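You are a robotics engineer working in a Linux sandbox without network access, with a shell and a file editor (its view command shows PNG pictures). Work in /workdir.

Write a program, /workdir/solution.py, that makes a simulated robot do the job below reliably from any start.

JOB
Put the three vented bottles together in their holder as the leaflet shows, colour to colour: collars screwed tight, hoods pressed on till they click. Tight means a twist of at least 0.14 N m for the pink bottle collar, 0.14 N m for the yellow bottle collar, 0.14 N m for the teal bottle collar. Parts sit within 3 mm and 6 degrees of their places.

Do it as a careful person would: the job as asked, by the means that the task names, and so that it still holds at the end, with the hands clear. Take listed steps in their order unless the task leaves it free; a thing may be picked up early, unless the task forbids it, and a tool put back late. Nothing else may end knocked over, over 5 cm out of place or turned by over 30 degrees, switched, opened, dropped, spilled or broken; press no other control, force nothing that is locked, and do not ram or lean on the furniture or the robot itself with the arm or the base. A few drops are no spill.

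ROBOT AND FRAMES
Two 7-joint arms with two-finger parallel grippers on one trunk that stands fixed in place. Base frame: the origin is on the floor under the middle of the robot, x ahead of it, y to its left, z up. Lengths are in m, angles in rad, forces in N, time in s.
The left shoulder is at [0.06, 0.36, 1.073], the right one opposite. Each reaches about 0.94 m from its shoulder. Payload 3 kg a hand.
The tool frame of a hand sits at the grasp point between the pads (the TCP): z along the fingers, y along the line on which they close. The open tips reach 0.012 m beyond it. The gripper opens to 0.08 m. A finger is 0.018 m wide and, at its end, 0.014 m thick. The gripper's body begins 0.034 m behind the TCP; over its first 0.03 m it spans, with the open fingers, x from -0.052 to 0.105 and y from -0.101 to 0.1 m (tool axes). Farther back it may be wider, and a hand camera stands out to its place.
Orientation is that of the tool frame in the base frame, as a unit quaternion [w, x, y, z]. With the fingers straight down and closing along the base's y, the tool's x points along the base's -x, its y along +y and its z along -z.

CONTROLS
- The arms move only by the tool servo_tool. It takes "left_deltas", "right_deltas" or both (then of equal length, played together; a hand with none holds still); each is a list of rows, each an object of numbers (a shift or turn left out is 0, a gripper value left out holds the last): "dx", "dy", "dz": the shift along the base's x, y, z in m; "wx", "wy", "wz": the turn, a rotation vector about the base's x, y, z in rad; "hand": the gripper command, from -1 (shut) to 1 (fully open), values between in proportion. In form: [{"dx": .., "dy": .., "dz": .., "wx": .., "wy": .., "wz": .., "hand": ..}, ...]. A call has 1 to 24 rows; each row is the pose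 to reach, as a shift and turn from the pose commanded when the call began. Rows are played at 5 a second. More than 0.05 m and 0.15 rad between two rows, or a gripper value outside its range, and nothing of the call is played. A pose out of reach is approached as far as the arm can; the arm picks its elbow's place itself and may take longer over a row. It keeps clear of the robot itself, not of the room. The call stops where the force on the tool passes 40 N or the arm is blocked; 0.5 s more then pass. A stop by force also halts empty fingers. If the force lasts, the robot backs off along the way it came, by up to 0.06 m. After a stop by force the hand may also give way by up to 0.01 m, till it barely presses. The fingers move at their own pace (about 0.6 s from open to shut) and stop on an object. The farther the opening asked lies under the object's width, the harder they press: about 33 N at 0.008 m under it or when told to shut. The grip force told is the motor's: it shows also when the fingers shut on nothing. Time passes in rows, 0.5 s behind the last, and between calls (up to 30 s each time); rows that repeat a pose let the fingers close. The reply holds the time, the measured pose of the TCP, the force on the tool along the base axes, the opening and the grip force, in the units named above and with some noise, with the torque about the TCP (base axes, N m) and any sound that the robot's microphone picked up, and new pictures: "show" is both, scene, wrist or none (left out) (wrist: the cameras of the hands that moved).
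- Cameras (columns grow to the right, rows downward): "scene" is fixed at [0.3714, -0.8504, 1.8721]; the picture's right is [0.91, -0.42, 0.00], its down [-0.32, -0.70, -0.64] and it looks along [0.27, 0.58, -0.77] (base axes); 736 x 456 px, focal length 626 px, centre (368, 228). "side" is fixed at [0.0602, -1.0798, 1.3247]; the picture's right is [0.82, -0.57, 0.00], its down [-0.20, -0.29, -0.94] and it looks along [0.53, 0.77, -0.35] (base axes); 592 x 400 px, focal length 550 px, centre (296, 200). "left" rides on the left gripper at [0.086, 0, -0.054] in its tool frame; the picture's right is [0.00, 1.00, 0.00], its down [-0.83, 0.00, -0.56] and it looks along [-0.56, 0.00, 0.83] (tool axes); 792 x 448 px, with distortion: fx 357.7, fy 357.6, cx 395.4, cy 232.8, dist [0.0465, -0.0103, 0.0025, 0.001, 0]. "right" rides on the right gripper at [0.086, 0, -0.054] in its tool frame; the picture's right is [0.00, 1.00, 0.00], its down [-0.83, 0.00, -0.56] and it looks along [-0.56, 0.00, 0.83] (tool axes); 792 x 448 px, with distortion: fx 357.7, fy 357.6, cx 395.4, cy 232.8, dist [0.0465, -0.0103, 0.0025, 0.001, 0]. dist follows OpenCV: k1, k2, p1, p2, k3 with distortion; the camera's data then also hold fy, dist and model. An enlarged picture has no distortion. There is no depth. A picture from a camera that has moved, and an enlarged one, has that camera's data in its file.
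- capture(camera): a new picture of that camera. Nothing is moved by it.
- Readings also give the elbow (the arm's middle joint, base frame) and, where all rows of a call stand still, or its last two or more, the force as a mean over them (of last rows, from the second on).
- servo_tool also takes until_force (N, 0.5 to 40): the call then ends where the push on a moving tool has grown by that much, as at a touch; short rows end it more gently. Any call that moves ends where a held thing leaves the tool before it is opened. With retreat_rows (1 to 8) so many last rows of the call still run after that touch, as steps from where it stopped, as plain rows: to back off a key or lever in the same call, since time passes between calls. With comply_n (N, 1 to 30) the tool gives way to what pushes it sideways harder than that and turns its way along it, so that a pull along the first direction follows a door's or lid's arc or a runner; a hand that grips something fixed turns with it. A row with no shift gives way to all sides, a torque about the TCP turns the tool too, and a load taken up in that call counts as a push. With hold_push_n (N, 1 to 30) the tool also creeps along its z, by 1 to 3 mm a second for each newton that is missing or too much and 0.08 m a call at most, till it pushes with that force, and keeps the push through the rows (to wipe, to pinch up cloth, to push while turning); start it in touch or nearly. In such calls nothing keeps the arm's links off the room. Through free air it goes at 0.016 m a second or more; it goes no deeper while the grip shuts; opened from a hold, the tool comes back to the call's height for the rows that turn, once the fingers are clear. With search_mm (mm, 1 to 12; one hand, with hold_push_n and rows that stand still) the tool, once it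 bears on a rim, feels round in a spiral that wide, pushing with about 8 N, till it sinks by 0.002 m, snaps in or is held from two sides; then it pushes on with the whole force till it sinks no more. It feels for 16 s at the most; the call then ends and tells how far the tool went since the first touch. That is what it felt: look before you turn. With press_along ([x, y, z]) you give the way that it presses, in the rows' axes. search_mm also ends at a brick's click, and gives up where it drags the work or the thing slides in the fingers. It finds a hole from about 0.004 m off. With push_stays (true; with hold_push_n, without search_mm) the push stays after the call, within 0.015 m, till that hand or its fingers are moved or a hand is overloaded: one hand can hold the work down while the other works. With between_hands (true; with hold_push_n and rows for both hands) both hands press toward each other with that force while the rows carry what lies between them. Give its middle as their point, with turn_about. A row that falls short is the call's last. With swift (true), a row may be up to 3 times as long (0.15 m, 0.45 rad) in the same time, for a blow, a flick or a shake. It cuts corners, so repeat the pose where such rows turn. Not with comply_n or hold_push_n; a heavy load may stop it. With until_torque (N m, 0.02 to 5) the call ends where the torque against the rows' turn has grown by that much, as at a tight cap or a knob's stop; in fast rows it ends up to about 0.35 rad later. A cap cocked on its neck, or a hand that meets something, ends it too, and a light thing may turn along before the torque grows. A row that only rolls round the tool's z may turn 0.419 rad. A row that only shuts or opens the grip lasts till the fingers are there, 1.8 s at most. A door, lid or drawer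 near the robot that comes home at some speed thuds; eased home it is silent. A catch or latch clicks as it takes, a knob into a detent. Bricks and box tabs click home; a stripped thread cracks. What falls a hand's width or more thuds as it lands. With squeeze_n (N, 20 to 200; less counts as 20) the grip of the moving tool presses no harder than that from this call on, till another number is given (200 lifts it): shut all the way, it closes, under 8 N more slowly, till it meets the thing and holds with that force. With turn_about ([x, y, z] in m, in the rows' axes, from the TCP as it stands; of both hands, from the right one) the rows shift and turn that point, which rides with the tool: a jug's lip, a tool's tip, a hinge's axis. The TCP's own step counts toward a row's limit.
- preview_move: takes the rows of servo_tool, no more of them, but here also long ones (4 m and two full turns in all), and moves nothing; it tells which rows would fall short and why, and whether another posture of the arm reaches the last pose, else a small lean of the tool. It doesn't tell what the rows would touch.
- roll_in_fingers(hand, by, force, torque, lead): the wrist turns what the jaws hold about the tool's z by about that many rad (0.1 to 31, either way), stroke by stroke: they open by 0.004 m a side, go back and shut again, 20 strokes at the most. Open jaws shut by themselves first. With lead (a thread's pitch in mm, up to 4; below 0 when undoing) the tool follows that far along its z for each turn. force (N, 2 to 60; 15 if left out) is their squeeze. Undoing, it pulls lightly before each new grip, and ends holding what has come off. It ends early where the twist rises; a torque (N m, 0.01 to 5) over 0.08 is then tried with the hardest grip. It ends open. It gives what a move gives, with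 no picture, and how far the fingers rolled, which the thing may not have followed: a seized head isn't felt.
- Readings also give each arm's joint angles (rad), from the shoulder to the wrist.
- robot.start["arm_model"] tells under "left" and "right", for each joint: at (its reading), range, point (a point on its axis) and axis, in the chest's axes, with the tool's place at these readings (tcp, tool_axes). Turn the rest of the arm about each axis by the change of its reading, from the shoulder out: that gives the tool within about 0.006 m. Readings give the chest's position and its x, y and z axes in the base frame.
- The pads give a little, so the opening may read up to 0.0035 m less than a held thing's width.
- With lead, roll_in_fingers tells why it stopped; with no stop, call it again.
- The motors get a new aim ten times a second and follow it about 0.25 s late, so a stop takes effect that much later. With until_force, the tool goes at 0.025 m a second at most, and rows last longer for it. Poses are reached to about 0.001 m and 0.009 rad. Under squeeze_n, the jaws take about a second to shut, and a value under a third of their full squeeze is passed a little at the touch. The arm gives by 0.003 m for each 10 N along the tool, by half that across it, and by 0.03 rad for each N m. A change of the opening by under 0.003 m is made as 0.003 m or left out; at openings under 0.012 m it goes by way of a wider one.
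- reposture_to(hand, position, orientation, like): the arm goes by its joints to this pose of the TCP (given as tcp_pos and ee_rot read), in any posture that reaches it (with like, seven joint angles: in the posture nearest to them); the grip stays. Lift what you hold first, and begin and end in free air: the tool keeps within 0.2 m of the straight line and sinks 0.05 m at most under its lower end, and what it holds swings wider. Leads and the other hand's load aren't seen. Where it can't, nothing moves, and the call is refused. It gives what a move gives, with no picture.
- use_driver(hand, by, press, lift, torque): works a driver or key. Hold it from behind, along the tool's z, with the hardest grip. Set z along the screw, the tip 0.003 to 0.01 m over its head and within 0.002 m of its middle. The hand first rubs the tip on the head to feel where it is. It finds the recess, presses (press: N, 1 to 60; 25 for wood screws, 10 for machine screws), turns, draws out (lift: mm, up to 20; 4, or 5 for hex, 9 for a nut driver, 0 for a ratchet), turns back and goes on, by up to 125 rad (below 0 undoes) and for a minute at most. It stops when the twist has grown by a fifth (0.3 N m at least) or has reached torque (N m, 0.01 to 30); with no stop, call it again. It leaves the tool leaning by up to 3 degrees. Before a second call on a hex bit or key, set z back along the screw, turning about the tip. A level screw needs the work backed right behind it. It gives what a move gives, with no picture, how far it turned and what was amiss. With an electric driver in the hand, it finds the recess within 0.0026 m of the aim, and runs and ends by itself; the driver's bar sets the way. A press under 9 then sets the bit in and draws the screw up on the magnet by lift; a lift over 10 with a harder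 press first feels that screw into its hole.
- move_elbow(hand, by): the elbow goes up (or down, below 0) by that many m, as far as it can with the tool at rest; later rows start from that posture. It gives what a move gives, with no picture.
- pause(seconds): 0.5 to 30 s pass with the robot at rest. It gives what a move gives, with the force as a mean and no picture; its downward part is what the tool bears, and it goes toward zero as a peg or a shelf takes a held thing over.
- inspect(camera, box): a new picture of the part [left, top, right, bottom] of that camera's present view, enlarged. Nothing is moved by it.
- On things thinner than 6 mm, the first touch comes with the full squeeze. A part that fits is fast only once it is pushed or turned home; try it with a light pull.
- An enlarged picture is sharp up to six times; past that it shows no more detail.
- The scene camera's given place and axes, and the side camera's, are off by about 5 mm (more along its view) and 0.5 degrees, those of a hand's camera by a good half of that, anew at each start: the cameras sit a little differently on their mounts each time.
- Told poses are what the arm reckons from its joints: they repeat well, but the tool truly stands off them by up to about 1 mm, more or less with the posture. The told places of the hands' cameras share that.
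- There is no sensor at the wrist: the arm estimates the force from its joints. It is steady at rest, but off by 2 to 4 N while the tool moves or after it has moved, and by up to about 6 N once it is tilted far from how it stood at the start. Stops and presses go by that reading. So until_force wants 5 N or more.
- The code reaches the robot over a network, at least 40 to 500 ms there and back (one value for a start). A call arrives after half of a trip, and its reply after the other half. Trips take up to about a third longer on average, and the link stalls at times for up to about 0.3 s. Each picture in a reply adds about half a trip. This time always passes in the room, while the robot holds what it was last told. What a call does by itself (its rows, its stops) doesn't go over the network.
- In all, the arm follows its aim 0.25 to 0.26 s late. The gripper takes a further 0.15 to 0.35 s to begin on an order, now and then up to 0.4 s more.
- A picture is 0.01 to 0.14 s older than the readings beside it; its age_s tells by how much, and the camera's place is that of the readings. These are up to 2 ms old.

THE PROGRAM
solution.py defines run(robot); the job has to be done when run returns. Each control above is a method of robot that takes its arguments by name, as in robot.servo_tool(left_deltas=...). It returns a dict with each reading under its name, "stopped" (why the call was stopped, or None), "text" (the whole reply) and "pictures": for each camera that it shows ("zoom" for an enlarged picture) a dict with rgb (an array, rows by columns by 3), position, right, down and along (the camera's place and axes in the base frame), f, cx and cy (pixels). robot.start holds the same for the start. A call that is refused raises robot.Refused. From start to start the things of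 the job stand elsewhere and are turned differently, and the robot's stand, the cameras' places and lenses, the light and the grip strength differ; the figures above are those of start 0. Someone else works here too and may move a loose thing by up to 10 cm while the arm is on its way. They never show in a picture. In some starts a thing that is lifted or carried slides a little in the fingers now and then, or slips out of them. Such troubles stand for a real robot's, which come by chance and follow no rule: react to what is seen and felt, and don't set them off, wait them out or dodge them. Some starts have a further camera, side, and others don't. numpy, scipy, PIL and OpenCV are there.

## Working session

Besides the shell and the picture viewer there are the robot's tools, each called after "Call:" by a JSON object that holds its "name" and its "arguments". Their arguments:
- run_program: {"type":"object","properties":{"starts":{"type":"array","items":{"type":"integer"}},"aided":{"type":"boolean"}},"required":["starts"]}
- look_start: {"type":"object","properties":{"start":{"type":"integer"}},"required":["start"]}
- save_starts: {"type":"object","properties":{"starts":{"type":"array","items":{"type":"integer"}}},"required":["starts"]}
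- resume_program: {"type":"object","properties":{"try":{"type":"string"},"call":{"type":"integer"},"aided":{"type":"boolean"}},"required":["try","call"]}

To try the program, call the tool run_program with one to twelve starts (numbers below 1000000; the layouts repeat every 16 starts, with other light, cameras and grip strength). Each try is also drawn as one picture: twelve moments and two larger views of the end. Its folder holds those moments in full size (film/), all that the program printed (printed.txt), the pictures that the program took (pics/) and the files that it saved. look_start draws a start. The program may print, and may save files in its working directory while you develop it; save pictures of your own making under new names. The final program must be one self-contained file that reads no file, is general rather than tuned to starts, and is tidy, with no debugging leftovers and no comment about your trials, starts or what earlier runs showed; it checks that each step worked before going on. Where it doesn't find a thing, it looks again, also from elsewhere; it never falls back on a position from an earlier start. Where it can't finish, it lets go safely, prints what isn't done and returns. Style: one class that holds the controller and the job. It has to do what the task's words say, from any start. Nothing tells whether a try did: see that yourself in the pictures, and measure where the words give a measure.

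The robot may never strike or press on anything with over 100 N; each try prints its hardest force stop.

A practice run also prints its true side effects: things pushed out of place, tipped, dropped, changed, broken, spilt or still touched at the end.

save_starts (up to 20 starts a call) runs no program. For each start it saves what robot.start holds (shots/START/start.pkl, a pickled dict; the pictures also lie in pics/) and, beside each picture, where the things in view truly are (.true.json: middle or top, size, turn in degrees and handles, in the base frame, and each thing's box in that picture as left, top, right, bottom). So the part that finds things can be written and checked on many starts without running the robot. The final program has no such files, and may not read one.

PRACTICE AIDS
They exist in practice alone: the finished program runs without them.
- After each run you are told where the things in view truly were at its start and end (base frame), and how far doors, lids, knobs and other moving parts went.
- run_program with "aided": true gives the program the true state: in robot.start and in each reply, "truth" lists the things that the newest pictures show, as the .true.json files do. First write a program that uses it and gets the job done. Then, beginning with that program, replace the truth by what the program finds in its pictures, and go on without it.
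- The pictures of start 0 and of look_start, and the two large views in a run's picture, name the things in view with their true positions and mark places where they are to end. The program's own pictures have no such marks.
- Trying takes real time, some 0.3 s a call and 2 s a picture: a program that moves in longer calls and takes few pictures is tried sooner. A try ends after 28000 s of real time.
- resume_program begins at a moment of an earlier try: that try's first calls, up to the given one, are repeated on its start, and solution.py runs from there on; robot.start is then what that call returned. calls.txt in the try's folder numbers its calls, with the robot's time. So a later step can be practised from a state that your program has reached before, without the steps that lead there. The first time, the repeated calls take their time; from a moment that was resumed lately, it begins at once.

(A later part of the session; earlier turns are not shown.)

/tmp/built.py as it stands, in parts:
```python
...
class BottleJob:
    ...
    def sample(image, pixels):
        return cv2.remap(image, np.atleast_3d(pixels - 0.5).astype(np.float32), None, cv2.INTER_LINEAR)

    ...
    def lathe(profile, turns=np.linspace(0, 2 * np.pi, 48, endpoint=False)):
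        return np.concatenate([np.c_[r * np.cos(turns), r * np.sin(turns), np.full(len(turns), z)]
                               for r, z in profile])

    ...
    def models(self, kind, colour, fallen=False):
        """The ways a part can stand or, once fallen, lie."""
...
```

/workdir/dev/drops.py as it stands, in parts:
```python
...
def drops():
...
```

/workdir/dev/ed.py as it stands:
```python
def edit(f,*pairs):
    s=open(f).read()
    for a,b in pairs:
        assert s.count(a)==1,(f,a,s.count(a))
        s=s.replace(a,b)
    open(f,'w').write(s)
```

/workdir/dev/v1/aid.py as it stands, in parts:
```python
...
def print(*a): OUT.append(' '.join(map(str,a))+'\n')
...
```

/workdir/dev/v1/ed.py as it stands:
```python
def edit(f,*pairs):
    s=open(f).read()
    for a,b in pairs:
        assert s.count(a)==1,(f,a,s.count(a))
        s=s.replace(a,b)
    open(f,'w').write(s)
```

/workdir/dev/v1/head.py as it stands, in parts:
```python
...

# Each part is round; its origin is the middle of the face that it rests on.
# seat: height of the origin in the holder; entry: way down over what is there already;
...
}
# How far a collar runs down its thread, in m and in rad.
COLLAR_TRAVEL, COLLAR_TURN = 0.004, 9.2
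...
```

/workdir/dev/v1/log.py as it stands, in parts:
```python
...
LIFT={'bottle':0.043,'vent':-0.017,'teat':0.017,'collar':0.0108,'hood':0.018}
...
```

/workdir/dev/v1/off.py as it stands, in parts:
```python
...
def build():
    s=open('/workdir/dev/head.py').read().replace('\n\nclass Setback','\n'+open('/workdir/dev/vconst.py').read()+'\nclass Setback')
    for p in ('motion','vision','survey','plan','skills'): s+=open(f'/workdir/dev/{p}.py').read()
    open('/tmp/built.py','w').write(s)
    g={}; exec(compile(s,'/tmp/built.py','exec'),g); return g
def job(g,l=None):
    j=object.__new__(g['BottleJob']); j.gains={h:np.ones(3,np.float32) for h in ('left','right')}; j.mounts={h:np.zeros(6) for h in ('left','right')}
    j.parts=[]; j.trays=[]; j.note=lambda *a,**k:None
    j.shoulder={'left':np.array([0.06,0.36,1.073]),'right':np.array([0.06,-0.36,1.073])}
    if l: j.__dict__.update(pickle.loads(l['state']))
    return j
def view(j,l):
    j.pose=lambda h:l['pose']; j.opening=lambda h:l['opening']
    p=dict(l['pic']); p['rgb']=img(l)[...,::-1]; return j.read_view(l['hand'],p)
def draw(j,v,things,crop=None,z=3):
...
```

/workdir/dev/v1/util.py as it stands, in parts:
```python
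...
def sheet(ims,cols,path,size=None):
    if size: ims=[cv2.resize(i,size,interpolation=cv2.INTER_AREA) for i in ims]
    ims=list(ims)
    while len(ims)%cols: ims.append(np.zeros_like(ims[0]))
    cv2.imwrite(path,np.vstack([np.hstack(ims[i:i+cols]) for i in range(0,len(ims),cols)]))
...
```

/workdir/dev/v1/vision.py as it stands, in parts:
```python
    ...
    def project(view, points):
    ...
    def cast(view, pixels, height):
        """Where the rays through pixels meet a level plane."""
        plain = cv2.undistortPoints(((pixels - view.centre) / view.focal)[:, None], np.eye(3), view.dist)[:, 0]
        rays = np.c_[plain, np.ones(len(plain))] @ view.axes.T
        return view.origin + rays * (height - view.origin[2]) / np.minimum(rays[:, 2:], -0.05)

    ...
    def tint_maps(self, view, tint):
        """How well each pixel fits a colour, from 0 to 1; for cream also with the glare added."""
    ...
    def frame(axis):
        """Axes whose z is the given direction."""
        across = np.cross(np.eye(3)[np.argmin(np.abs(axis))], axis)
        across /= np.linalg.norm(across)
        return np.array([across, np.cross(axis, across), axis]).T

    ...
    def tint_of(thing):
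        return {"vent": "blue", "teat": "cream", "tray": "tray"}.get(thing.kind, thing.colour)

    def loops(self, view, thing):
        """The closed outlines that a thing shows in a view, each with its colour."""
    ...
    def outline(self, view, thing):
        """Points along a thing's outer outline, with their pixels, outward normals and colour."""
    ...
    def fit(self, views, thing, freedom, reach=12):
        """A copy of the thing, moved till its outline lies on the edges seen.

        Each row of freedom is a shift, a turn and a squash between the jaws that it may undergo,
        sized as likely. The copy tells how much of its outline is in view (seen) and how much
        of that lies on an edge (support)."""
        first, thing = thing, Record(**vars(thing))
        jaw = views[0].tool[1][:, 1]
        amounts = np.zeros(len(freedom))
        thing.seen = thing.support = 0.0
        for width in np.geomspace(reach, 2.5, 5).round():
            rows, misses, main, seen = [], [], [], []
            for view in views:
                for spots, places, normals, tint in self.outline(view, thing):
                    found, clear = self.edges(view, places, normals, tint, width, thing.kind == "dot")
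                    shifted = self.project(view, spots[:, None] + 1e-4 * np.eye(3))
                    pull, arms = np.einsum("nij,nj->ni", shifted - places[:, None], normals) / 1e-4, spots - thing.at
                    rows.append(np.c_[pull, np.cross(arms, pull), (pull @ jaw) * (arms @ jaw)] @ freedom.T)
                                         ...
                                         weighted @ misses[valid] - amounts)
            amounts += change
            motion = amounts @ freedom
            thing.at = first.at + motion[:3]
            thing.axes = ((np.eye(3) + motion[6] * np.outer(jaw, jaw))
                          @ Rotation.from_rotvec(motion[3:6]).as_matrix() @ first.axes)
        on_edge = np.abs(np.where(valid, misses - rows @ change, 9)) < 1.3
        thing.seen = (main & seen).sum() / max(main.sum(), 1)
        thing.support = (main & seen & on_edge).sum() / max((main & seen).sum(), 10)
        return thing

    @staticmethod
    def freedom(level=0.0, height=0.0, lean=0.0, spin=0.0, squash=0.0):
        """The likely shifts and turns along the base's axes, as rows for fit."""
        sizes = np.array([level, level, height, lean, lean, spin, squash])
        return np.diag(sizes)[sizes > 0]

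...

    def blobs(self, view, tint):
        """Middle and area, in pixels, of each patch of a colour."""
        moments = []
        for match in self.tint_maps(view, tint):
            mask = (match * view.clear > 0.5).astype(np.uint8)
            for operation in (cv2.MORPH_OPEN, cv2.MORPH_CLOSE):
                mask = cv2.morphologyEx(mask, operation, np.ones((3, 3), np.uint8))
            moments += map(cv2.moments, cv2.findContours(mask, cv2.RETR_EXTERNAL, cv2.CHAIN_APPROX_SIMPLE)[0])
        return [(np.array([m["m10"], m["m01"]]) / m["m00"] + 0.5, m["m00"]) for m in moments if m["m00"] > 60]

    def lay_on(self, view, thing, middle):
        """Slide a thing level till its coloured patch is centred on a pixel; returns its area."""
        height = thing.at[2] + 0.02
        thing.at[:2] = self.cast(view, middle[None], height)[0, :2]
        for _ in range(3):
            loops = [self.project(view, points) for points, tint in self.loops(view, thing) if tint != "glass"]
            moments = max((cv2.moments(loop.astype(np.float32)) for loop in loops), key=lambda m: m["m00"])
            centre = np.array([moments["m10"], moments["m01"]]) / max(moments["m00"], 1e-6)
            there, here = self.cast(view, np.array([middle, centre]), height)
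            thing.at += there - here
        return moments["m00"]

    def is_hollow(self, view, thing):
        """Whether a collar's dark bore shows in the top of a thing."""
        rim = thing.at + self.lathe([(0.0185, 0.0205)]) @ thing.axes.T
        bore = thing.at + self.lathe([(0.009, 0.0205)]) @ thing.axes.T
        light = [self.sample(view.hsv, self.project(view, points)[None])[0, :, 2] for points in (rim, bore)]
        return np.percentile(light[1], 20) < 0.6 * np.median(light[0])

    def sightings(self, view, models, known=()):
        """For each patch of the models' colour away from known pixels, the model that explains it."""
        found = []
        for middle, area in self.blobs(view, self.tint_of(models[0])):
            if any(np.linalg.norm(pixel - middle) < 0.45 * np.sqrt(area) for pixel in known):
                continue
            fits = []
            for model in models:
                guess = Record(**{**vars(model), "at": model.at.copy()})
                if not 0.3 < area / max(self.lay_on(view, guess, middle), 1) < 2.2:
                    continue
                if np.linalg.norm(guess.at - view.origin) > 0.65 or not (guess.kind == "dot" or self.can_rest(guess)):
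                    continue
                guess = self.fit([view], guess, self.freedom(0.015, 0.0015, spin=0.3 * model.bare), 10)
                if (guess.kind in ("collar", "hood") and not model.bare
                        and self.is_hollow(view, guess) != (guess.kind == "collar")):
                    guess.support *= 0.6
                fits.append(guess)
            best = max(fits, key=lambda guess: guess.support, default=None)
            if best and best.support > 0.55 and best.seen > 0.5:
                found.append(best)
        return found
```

View /tmp/s.png

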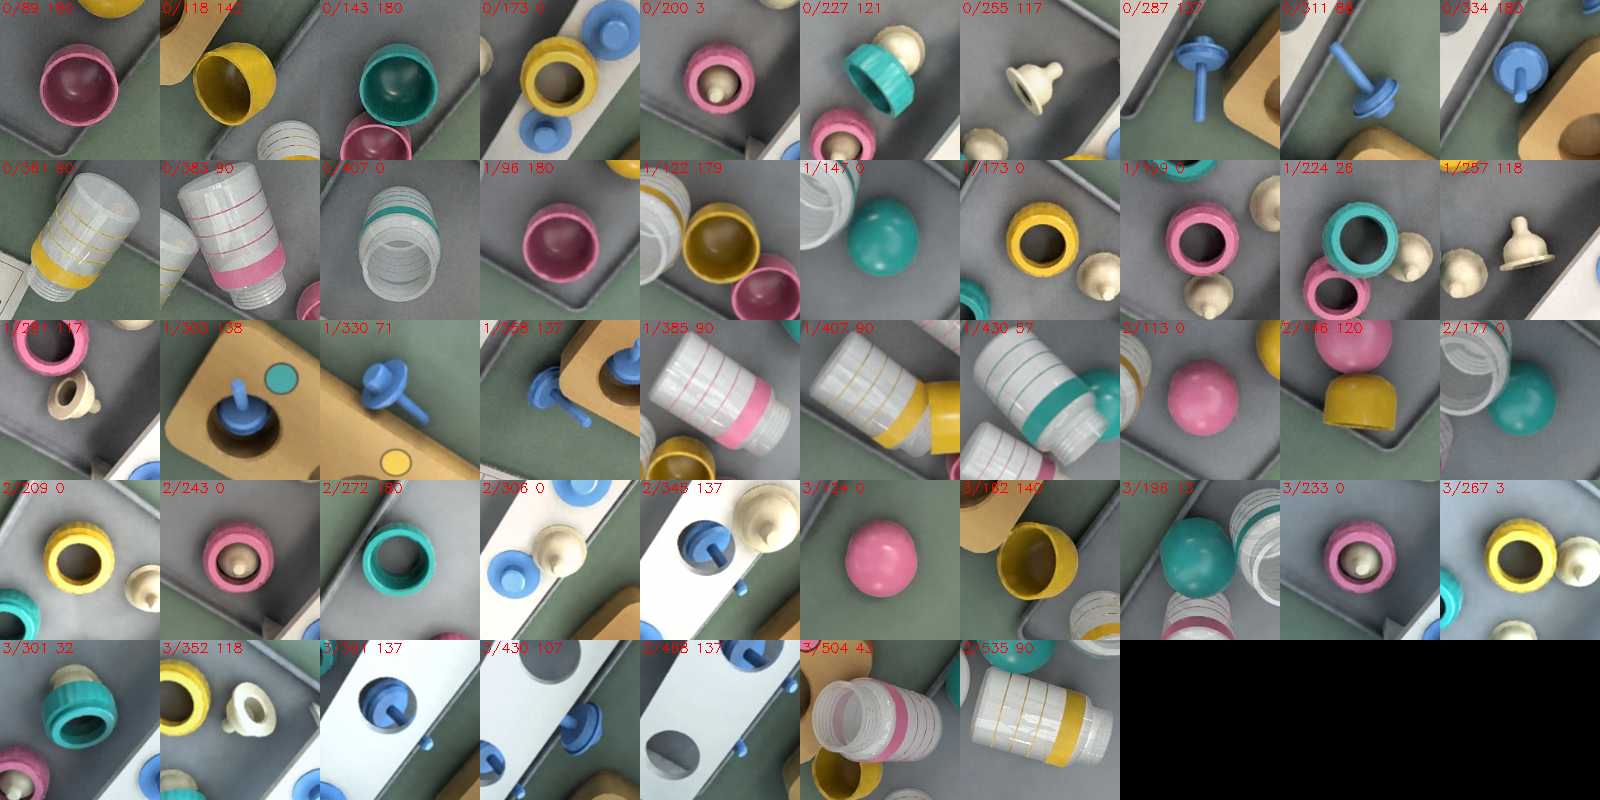

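View /workdir/runs/021_start2/film.png

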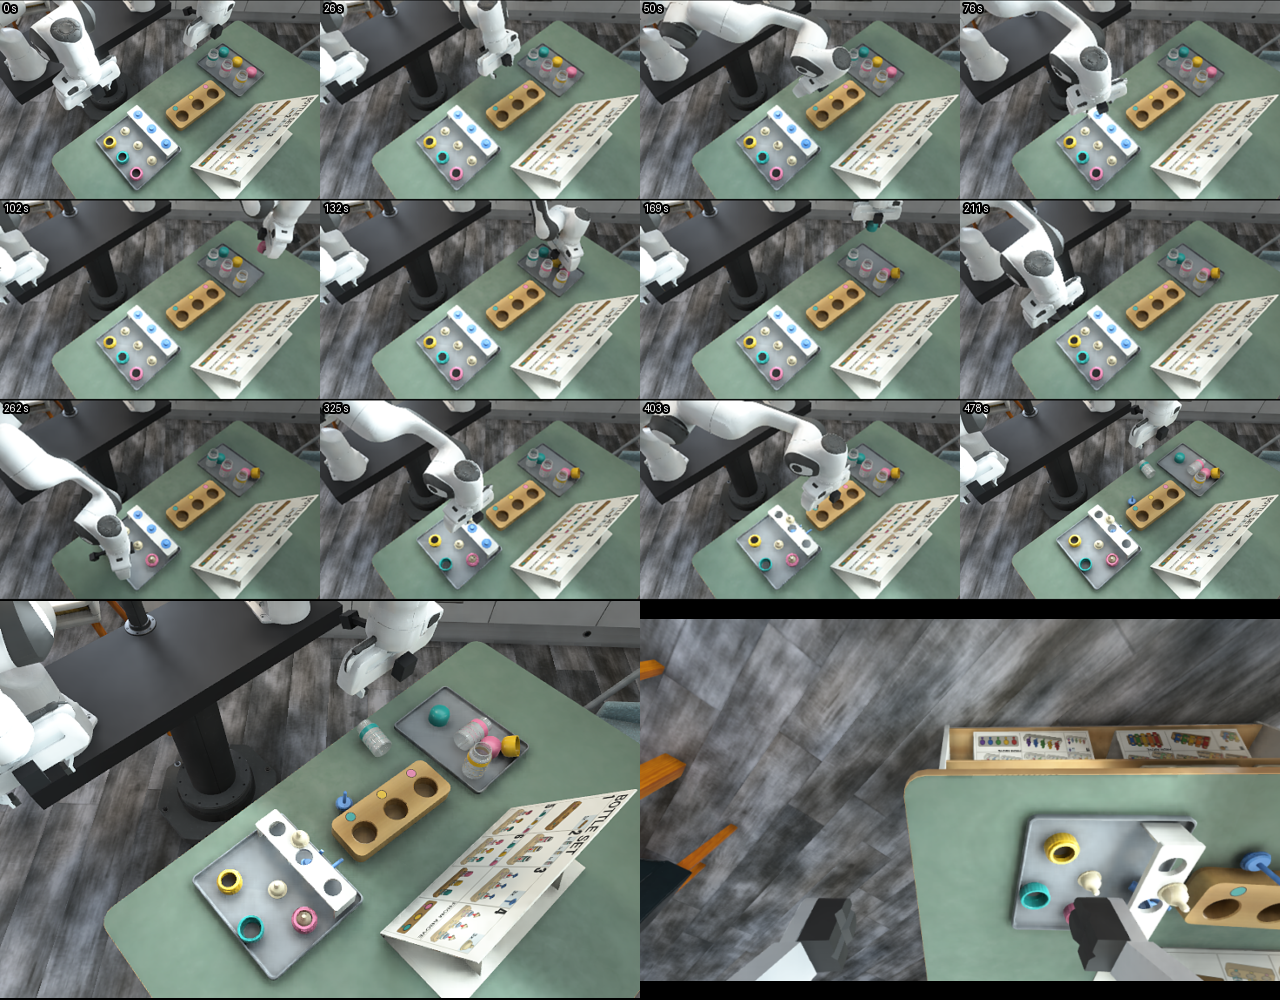

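```bash
cd /workdir/dev; python3 - <<'E'
from ed import edit
s=open('head.py').read()
a=s.index('# Each part is round'); b=s.index('# How far a collar')
s=s[:a]+'''# Each part is round; its origin is the middle of the face that it stands on.
# seat: height of the origin in the holder; entry: way down over what is there already;
# middle: height of its coloured patch; bulk: stacked cylinders (radius, bottom, top);
# grip: height of the pads' contact; gap: jaw opening to approach with;
# held: openings that mean it is in the jaws; pinches: other places to take it (height, radius);
# rights: leans, in degrees, from which it settles upright; rests: leans at which it can lie.
PARTS = {
    "bottle": Record(seat=0.008, entry=0.028, middle=0.058, bulk=((0.026, 0.0, 0.074), (0.02, 0.074, 0.086)),
                     grip=0.080, gap=0.058, held=(0.035, 0.043), squeeze=30, rights=(0,), rests=(90,),
                     pinches=((0.058, 0.0255), (0.04, 0.0255), (0.08, 0.021), (0.02, 0.0255))),
    "vent": Record(seat=0.094, entry=0.048, middle=-0.002,
                   bulk=((0.004, -0.048, 0.0), (0.0196, 0.0, 0.002), (0.009, 0.0, 0.0135)),
                   grip=0.011, gap=0.034, held=(0.014, 0.021), squeeze=25, rights=(), rests=(72,),
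                   pinches=((-0.018, 0.006), (-0.03, 0.006), (0.012, 0.01), (-0.042, 0.006))),
    "teat": Record(seat=0.096, entry=0.014, middle=0.011,
                   bulk=((0.0195, 0.0, 0.003), (0.016, 0.0, 0.018), (0.006, 0.0, 0.034)),
                   grip=0.029, gap=0.028, held=(0.003, 0.013), squeeze=20, rights=(0, 10, 20, 30, 40), rests=(118,),
                   pinches=((0.031, 0.008), (0.027, 0.011), (0.023, 0.014), (0.018, 0.016), (0.012, 0.018),
                            (0.004, 0.0195))),
    "collar": Record(seat=0.089, entry=0.041, middle=0.0105, bulk=((0.0255, 0.0, 0.021),),
                     grip=0.010, gap=0.062, held=(0.046, 0.054), squeeze=30, rights=(0, 10, 20, 30, 40), rests=(87,),
                     pinches=((0.009, 0.0255), (0.014, 0.0255), (0.005, 0.0255))),
    "hood": Record(seat=0.1025, entry=0.028, middle=0.016, bulk=((0.025, 0.0, 0.036),),
                   grip=0.012, gap=0.063, held=(0.043, 0.053), squeeze=20, rights=(0, 10, 20, 30, 38), rests=(122,),
                   pinches=((0.009, 0.025), (0.016, 0.025))),
}
'''+s[b:]
open('head.py','w').write(s)

s=open('vision.py').read()
a=s.index('    def blobs('); b=s.index('    def lay_on(')
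s=s[:a]+'''    def blobs(self, view, tint, known=()):
        """Middle and area, in pixels, of each patch of a colour outside the known things."""
        free, moments = view.clear.copy(), []
        for thing in known:
            for points, loop_tint in self.loops(view, thing):
                if loop_tint == tint:
                    contour = self.project(view, points).astype(np.int32)
                    cv2.polylines(cv2.fillPoly(free, [contour], 0), [contour], True, 0, 7)
        for match in self.tint_maps(view, tint):
            mask = (match * free > 0.5).astype(np.uint8)
            for operation in (cv2.MORPH_OPEN, cv2.MORPH_CLOSE):
                mask = cv2.morphologyEx(mask, operation, np.ones((3, 3), np.uint8))
            moments += map(cv2.moments, cv2.findContours(mask, cv2.RETR_EXTERNAL, cv2.CHAIN_APPROX_SIMPLE)[0])
        return [(np.array([m["m10"], m["m01"]]) / m["m00"] + 0.5, m["m00"]) for m in moments if m["m00"] > 60]

'''+s[b:]
a=s.index('    def sightings(')
s=s[:a]+'''    def sightings(self, view, models):
        """For each patch of the models' colour, the upright model that explains it."""
        found = []
        for middle, area in self.blobs(view, self.tint_of(models[0])):
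            fits = []
            for model in models:
                guess = self.thing(model.kind, model.colour, model.at)
                if (0.3 < area / max(self.lay_on(view, guess, middle), 1) < 2.2
                        and np.linalg.norm(guess.at - view.origin) < 0.65
                        and (guess.kind == "dot" or self.in_workspace(guess.at))):
                    guess = self.fit([view], guess, self.freedom(0.015, 0.0015), 10)
                    if guess.kind in ("collar", "hood") and self.is_hollow(view, guess) != (guess.kind == "collar"):
                        guess.support *= 0.6
                    fits.append(guess)
            best = max(fits, key=lambda guess: guess.support, default=None)
            if best and best.support > 0.55 and best.seen > 0.5:
                found.append(best)
        return found

    def fit_any_way(self, views, part, middle):
        """The pose, turned any way round about a middle, in which a part best explains the views."""
        fits = []
        for lean in np.linspace(0, np.pi, 7):
            for heading in np.linspace(0, 2 * np.pi, max(round(10 * np.sin(lean)), 1), endpoint=False):
                axis = np.array([np.cos(heading) * np.sin(lean), np.sin(heading) * np.sin(lean), np.cos(lean)])
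                model = self.thing(part.kind, part.colour, middle - PARTS[part.kind].middle * axis, self.frame(axis))
                model.bare = True
                fits.append(self.fit(views, model, self.freedom(0.008, 0.008, 0.2, 0.2), 14))
        best = sorted(fits, key=lambda fit: -fit.score)[:4]
        return max((self.fit(views, fit, self.freedom(0.008, 0.008, 0.2, 0.2), 8) for fit in best),
                   key=lambda fit: fit.score)
'''
open('vision.py','w').write(s)
edit('vision.py',('thing.seen = thing.support = 0.0','thing.seen = thing.support = thing.score = 0.0'),
('''max((main & seen).sum(), 10)
''','''max((main & seen).sum(), 10)
        thing.score = (seen & on_edge).sum() / max(seen.sum(), 0.5 * len(seen), 1)
'''))
E
cat > t_any.py <<'E'
from drops import *
g=build(); T=g['TABLE']; LIFT={'bottle':0.043,'vent':-0.017,'teat':0.017,'collar':0.0108,'hood':0.018}
ims=[]; t0=time.time()
for name,kind,col,t,a,b in drops():
    if len(sys.argv)>1 and kind not in sys.argv[1:]: continue
    j=job(g,a); va=view(j,a); vb=view(j,b); part=j.thing(kind,col,t['centre']); tint=j.tint_of(part)
    bl=j.blobs(va,tint); p=j.project(va,np.array(t['centre']))
    if not bl: print(name,'none'); continue
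    m=min(bl,key=lambda x:np.linalg.norm(x[0]-p))[0]
    ray=np.concatenate([j.cast(va,m[None],T+h) for h in np.arange(0.008,0.14,0.002)])
    ot=np.array([x[0] for x in j.blobs(vb,tint)]); mid=ray[np.linalg.norm(j.project(vb,ray)[:,None]-ot,axis=2).min(1).argmin()]
    f=j.fit_any_way([va,vb],part,mid); f1=j.fit_any_way([va],part,j.cast(va,m[None],T+0.025)[0])
    e=(f.at+LIFT[kind]*f.axes[:,2]-t['centre'])*1e3; L=np.degrees(j.lean(f))
    bad=abs(L-t['tilt'])>10 or np.linalg.norm(e)>5
    print(name,kind,t['tilt'],'->%.0f'%L,e.round(0),'s%.2f sc%.2f | 1v %.0f s%.2f'%(f.support,f.score,np.degrees(j.lean(f1)),f1.support),'BAD' if bad else '')
    if bad: ims+=[draw(j,v,[f],crop=130,z=2) for v in (va,vb)]
print(time.time()-t0)
if ims: sheet(ims,6,'/tmp/s.png')
E
python3 t_any.py
```

```text
0/89 hood 180 ->178 [ 1. -1.  1.] s0.99 sc0.99 | 1v 179 s0.99 
0/118 hood 142 ->140 [ 1. -2.  2.] s0.97 sc0.97 | 1v 140 s0.94 
0/143 hood 180 ->2 [ 2. -0. 12.] s0.94 sc0.94 | 1v 5 s0.97 BAD
0/173 collar 0 ->150 [ 1. -1. -6.] s0.97 sc0.97 | 1v 36 s0.97 BAD
0/200 collar 3 ->157 [ 2. -0. -7.] s0.98 sc0.98 | 1v 16 s0.97 BAD
0/227 collar 121 ->120 [-2. -0. -1.] s0.93 sc0.93 | 1v 120 s0.92 
0/255 teat 117 ->117 [-1.  0. -1.] s0.91 sc0.91 | 1v 114 s0.96 
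0/287 vent 137 ->144 [-2. -0.  1.] s0.84 sc0.84 | 1v 143 s0.88 
0/311 vent 88 ->96 [ 0.  0. -2.] s0.86 sc0.86 | 1v 67 s0.88 
0/334 vent 180 ->179 [-2. -1. -1.] s0.87 sc0.87 | 1v 179 s0.92 
0/361 bottle 90 ->90 [ 1. -1. -1.] s0.86 sc0.60 | 1v 89 s0.87 
0/383 bottle 90 ->90 [ 1. -1. -0.] s0.90 sc0.41 | 1v 88 s0.91 
0/407 bottle 0 ->157 [ 16.   4. -16.] s0.12 sc0.38 | 1v 159 s0.44 BAD
1/96 hood 180 ->2 [-1. -0. 14.] s0.98 sc0.98 | 1v 1 s0.97 BAD
1/122 hood 179 ->176 [-1. -0.  0.] s0.84 sc0.84 | 1v 17 s0.93 
1/147 hood 0 ->2 [-0.  1. -2.] s0.97 sc0.97 | 1v 1 s1.00 
1/173 collar 0 ->30 [-1.  1. -1.] s0.99 sc0.99 | 1v 29 s1.00 BAD
1/199 collar 0 ->6 [-0.  1. -2.] s0.90 sc0.90 | 1v 159 s0.95 
1/224 collar 26 ->155 [ 2.  1. -6.] s0.99 sc0.99 | 1v 154 s1.00 BAD
1/257 teat 118 ->119 [-1.  1. -0.] s0.91 sc0.91 | 1v 119 s0.96 
1/281 teat 117 ->117 [-1.  1.  1.] s0.79 sc0.79 | 1v 117 s0.74 
1/303 vent 138 ->21 [  7.   3. -21.] s0.53 sc0.53 | 1v 137 s0.69 BAD
1/330 vent 71 ->69 [-1. -0. -1.] s0.91 sc0.91 | 1v 66 s0.89 
1/358 vent 137 ->141 [-2.  0.  1.] s0.75 sc0.75 | 1v 139 s0.68 
1/385 bottle 90 ->89 [-0.  1. -2.] s0.97 sc0.38 | 1v 90 s0.98 
1/407 bottle 90 ->123 [-10.  36.   3.] s0.52 sc0.24 | 1v 121 s0.58 BAD
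1/430 bottle 57 ->152 [ -5.  42. -24.] s0.40 sc0.21 | 1v 156 s0.45 BAD
2/113 hood 0 ->1 [-1.  1.  1.] s1.00 sc1.00 | 1v 1 s1.00 
2/146 hood 120 ->119 [0. 1. 0.] s0.88 sc0.88 | 1v 108 s0.87 
2/177 hood 0 ->3 [ 0.  1. -2.] s0.82 sc0.82 | 1v 1 s0.89 
2/209 collar 0 ->178 [ 1. -1. -7.] s0.92 sc0.92 | 1v 30 s0.94 BAD
2/243 collar 0 ->153 [ 2. -1. -7.] s0.96 sc0.96 | 1v 158 s0.94 BAD
2/272 collar 180 ->5 [-0. -2.  6.] s0.97 sc0.97 | 1v 3 s1.00 BAD
2/306 teat 0 ->25 [-6. -4. -3.] s0.90 sc0.90 | 1v 124 s1.00 BAD
2/345 vent 137 ->116 [-6. -5.  7.] s0.74 sc0.27 | 1v 118 s0.80 BAD
3/124 hood 0 ->1 [-0.  1.  2.] s1.00 sc1.00 | 1v 3 s1.00 
3/162 hood 140 ->140 [0. 1. 2.] s0.90 sc0.90 | 1v 138 s0.93 
3/196 hood 13 ->12 [ 1. -0.  1.] s0.82 sc0.82 | 1v 12 s0.75 
3/233 collar 0 ->142 [ 0.  1. -8.] s0.92 sc0.92 | 1v 146 s0.95 BAD
3/267 collar 3 ->146 [ 1.  0. -6.] s0.93 sc0.93 | 1v 49 s0.98 BAD
3/301 collar 32 ->31 [-0. -1. -2.] s0.96 sc0.96 | 1v 59 s0.96 
3/352 teat 118 ->119 [-1. -1.  1.] s0.91 sc0.91 | 1v 119 s0.96 
3/391 vent 137 ->120 [-2. -6.  9.] s0.91 sc0.24 | 1v 124 s1.00 BAD
3/430 vent 107 ->113 [-2. -1.  1.] s0.72 sc0.72 | 1v 65 s0.87 
3/468 vent 137 ->68 [-22.  17.   9.] s0.19 sc0.19 | 1v 149 s0.37 BAD
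3/504 bottle 43 ->136 [  1. -20.  24.] s0.79 sc0.35 | 1v 40 s0.70 BAD
3/535 bottle 90 ->90 [1. 1. 0.] s0.97 sc0.45 | 1v 90 s1.00 
44.043567419052124
```

```bash
cd /workdir/dev; cat > t_d.py <<'E'
from drops import *
g=build()
for name,kind,col,t,a,b in drops():
    if kind in('collar','hood') and t['tilt'] in(0,180,179) and name[0] in '012':
        j=job(g,b); v=view(j,b); up=t['tilt']<90; H={'collar':0.0207,'hood':0.036}[kind]
        at=np.array(t['centre'])+(-1 if up else 1)*H/2*np.array([0,0,1.]); ax=np.diag([1,1,1.]) if up else np.diag([1,-1,-1.])
        f=j.fit([v],j.thing(kind,col,at,ax),j.freedom(0.005),8)
        if kind=='hood' and up: continue
        z=H if up else 0; rs=np.arange(0.013,0.0265,0.001)
        prof=[np.median(j.sample(v.hsv,j.project(v,f.at+j.lathe([(r,z)])@f.axes.T)[None])[0,:,2]) for r in rs]
        print(name,kind,t['tilt'],'%.2f'%f.support,np.round(prof).astype(int))
print((rs*1e3).round())
E
python3 t_d.py
```

```text
0/89 hood 180 1.00 [ 87  89  88  88  87  86  85  88 102 123 163 186 141  99]
0/143 hood 180 0.93 [ 60  62  62  62  62  62  61  61  68  93 126 146 121 102]
0/173 collar 0 0.93 [ 93  97 109 158 194 203 203 202 198 188 169 166 168 168]
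1/96 hood 180 0.99 [ 93  95  97  99 101 103 101 100 112 143 184 197 172 137]
1/122 hood 179 0.81 [ 91  94  95  96  97 100 100  99 110 140 179 195 162 130]
1/173 collar 0 0.94 [ 65  72  93 170 233 244 244 243 236 216 178 151 133 131]
1/199 collar 0 0.80 [ 65  73  93 157 216 226 226 224 211 189 162 139 117 107]
2/209 collar 0 0.93 [ 90 101 121 202 247 254 255 253 252 238 212 192 187 184]
2/243 collar 0 0.93 [ 89  83  98 153 209 223 224 221 202 175 150 137 105 101]
2/272 collar 180 0.92 [ 85  85  86  86  86  86  93 129 171 201 206 200 185 166]
[13. 14. 15. 16. 17. 18. 19. 20. 21. 22. 23. 24. 25. 26.]
```

```bash
cd /workdir/dev; cat t_find.py; python3 - <<'E'
from ed import edit
s=open('vision.py').read()
a=s.index('    def is_hollow('); b=s.index('    def sightings(')
s=s[:a]+'''    def likeness(self, views, thing):
        """A fit's support, with what its outline can't tell: the dark of an open end, the edge of glass."""
        cues = []
        for view in views:
            for radius, height, facing in MOUTHS.get(thing.kind, ()):
                if facing * thing.axes[:, 2] @ (view.origin - thing.at) > 0.05:
                    rings = [thing.at + self.lathe([(radius + step, height)]) @ thing.axes.T for step in (-0.0015, 0.0015)]
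                    inner, outer = self.sample(view.hsv, self.project(view, np.array(rings)))[..., 2]
                    cues.append(np.mean(outer > 1.2 * inner) - 0.35)
            for _, places, normals, tint in self.outline(view, thing) if thing.kind == "bottle" else ():
                if tint == "glass":
                    across = self.sample(view.rgb, places[:, None] + np.c_[[-2.5, -1, 1, 2.5]] * normals[:, None])
                    steps = np.abs(np.log(across[:, 2:] / across[:, :2])).max(axis=(1, 2))
                    cues.append(np.mean(steps > 0.1) - 0.5)
        return thing.support * min(2 * thing.seen, 1) + 0.6 * sum(cues) / len(views)

'''+s[b:]
open('vision.py','w').write(s)
edit('vision.py',('thing.seen = thing.support = thing.score = 0.0','thing.seen = thing.support = 0.0'),
('''        thing.score = (seen & on_edge).sum() / max(seen.sum(), 0.5 * len(seen), 1)
''',''),
('''                    guess = self.fit([view], guess, self.freedom(0.015, 0.0015), 10)
                    if guess.kind in ("collar", "hood") and self.is_hollow(view, guess) != (guess.kind == "collar"):
                        guess.support *= 0.6
                    fits.append(guess)
            best = max(fits, key=lambda guess: guess.support, default=None)
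''','''                    fits.append(self.fit([view], guess, self.freedom(0.015, 0.0015), 10))
            best = max(fits, key=lambda guess: self.likeness([view], guess), default=None)
'''),
('''        best = sorted(fits, key=lambda fit: -fit.score)[:4]
        return max((self.fit(views, fit, self.freedom(0.008, 0.008, 0.2, 0.2), 8) for fit in best),
                   key=lambda fit: fit.score)
''','''        best = sorted(fits, key=lambda fit: -self.likeness(views, fit))[:6]
        return max((self.fit(views, fit, self.freedom(0.008, 0.008, 0.2, 0.2), 8) for fit in best),
                   key=lambda fit: self.likeness(views, fit))
'''))
open('vconst.py','a').write('''# The open ends of hollow parts: radius, height and the way along the axis that they face.
MOUTHS = {"collar": ((0.016, 0.0207, 1), (0.0203, 0.0, -1)), "hood": ((0.0224, 0.0, -1),)}
''')
E
sed -i "s/f.support,f.score,/f.support,j.likeness([va,vb],f),/" t_any.py; python3 t_any.py bottle collar hood | grep -E "BAD|bottle|^[0-9.]+$"
```

```text
from t_cal import *
from collections import Counter
def models(j):
    T=j.thing
    M=[[T(k,c,(0,0,z)) for k,z in (('dot',.776),('bottle',.744),('collar',.744),('hood',.744))] for c in g['COLOURS']]
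    return M+[[T('vent',None,(0,0,.797))],[T('teat',None,(0,0,.744))]]
C=Counter(); sup={}
def test(j,v,TT,tag):
    P=truth(TT); H=[t for t in TT if 'holder' in t['name']]
    if H:
        h=H[0]; a=np.radians(h['yaw']+90)
        P+=[R(kind='dot',colour=c,at=np.array([h['centre'][0]-.035-y*a,h['centre'][1]+y-.035*a,.776]),axes=np.eye(3),bare=False) for c,y in zip(g['COLOURS'],(.09,0,-.09))]
    S=[s for m in models(j) for s in j.sightings(v,m)]; hit=set()
    for s in S:
        m=[i for i,p in enumerate(P) if p.kind==s.kind and p.colour==s.colour and np.linalg.norm(p.at-s.at)<0.012]
        if m: hit.add(m[0]); C[s.kind,'ok']+=1; sup.setdefault(s.kind,[]).append(s.support)
        elif s.kind!='dot': C[s.kind,'false']+=1; print(tag,'FALSE',s.kind,s.colour,s.at.round(3),round(s.support,2),round(s.seen,2),H and H[0]['centre'][:2])
    for i,p in enumerate(P):
        if i not in hit:
            f=j.fit([v],p,j.freedom(0.005),8)
            if f.seen>0.9 and not (p.kind=='teat' and v.origin[1]>p.at[1]+0.15): C[p.kind,'miss']+=1; miss.append(f"{tag}:{p.colour or ''}{p.kind}:{f.support:.2f}")
miss=[]; t0=time.time(); n=0
for s in range(16):
    d=pickle.load(open(f'/workdir/shots/{s}/start.pkl','rb')); j=job(g)
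    for h in ('left','right'):
        TT=json.load(open(f'/workdir/shots/{s}/pics/000_{h}.true.json'))['things']
        w,x,y,z=d[h+'_ee_rot']; j.pose=lambda _:(np.array(d[h+'_tcp_pos']),g['Rotation'].from_quat([x,y,z,w]).as_matrix()); j.opening=lambda _:0.08
        test(j,j.read_view(h,d['pictures'][h]),TT,f'{s}{h[0]}'); n+=1
for run in ('009_start1','010_start12','010_start2','010_start3','010_start5','010_start10','010_start13'):
    L=getlog(run); j=job(g)
    for i in (0,1,8,9): test(j,view(j,L[i]),L[i]['truth'],f'{run[9:]}/{i}'); n+=1
print(sorted(C.items())); print(' '.join(miss)); print({k:np.percentile(v,[5,50]).round(2).tolist() for k,v in sup.items()},(time.time()-t0)/n)
0/361 bottle 90 ->89 [ 4. -1. -3.] s0.88 sc1.48 | 1v 89 s0.87 BAD
0/383 bottle 90 ->86 [ 3.  0. -3.] s0.91 sc1.50 | 1v 90 s0.91 
0/407 bottle 0 ->8 [  2.   4. -13.] s0.58 sc0.77 | 1v 4 s0.75 BAD
1/385 bottle 90 ->88 [ 0.  2. -2.] s0.98 sc1.58 | 1v 90 s0.98 
1/407 bottle 90 ->147 [-12.  39.   8.] s0.34 sc0.67 | 1v 176 s0.28 BAD
1/430 bottle 57 ->149 [ -9.  37. -12.] s0.39 sc0.85 | 1v 156 s0.45 BAD
3/504 bottle 43 ->136 [  1. -20.  23.] s0.79 sc1.11 | 1v 40 s0.70 BAD
3/535 bottle 90 ->90 [1. 1. 1.] s0.97 sc1.50 | 1v 90 s1.00 
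32.339057207107544
```

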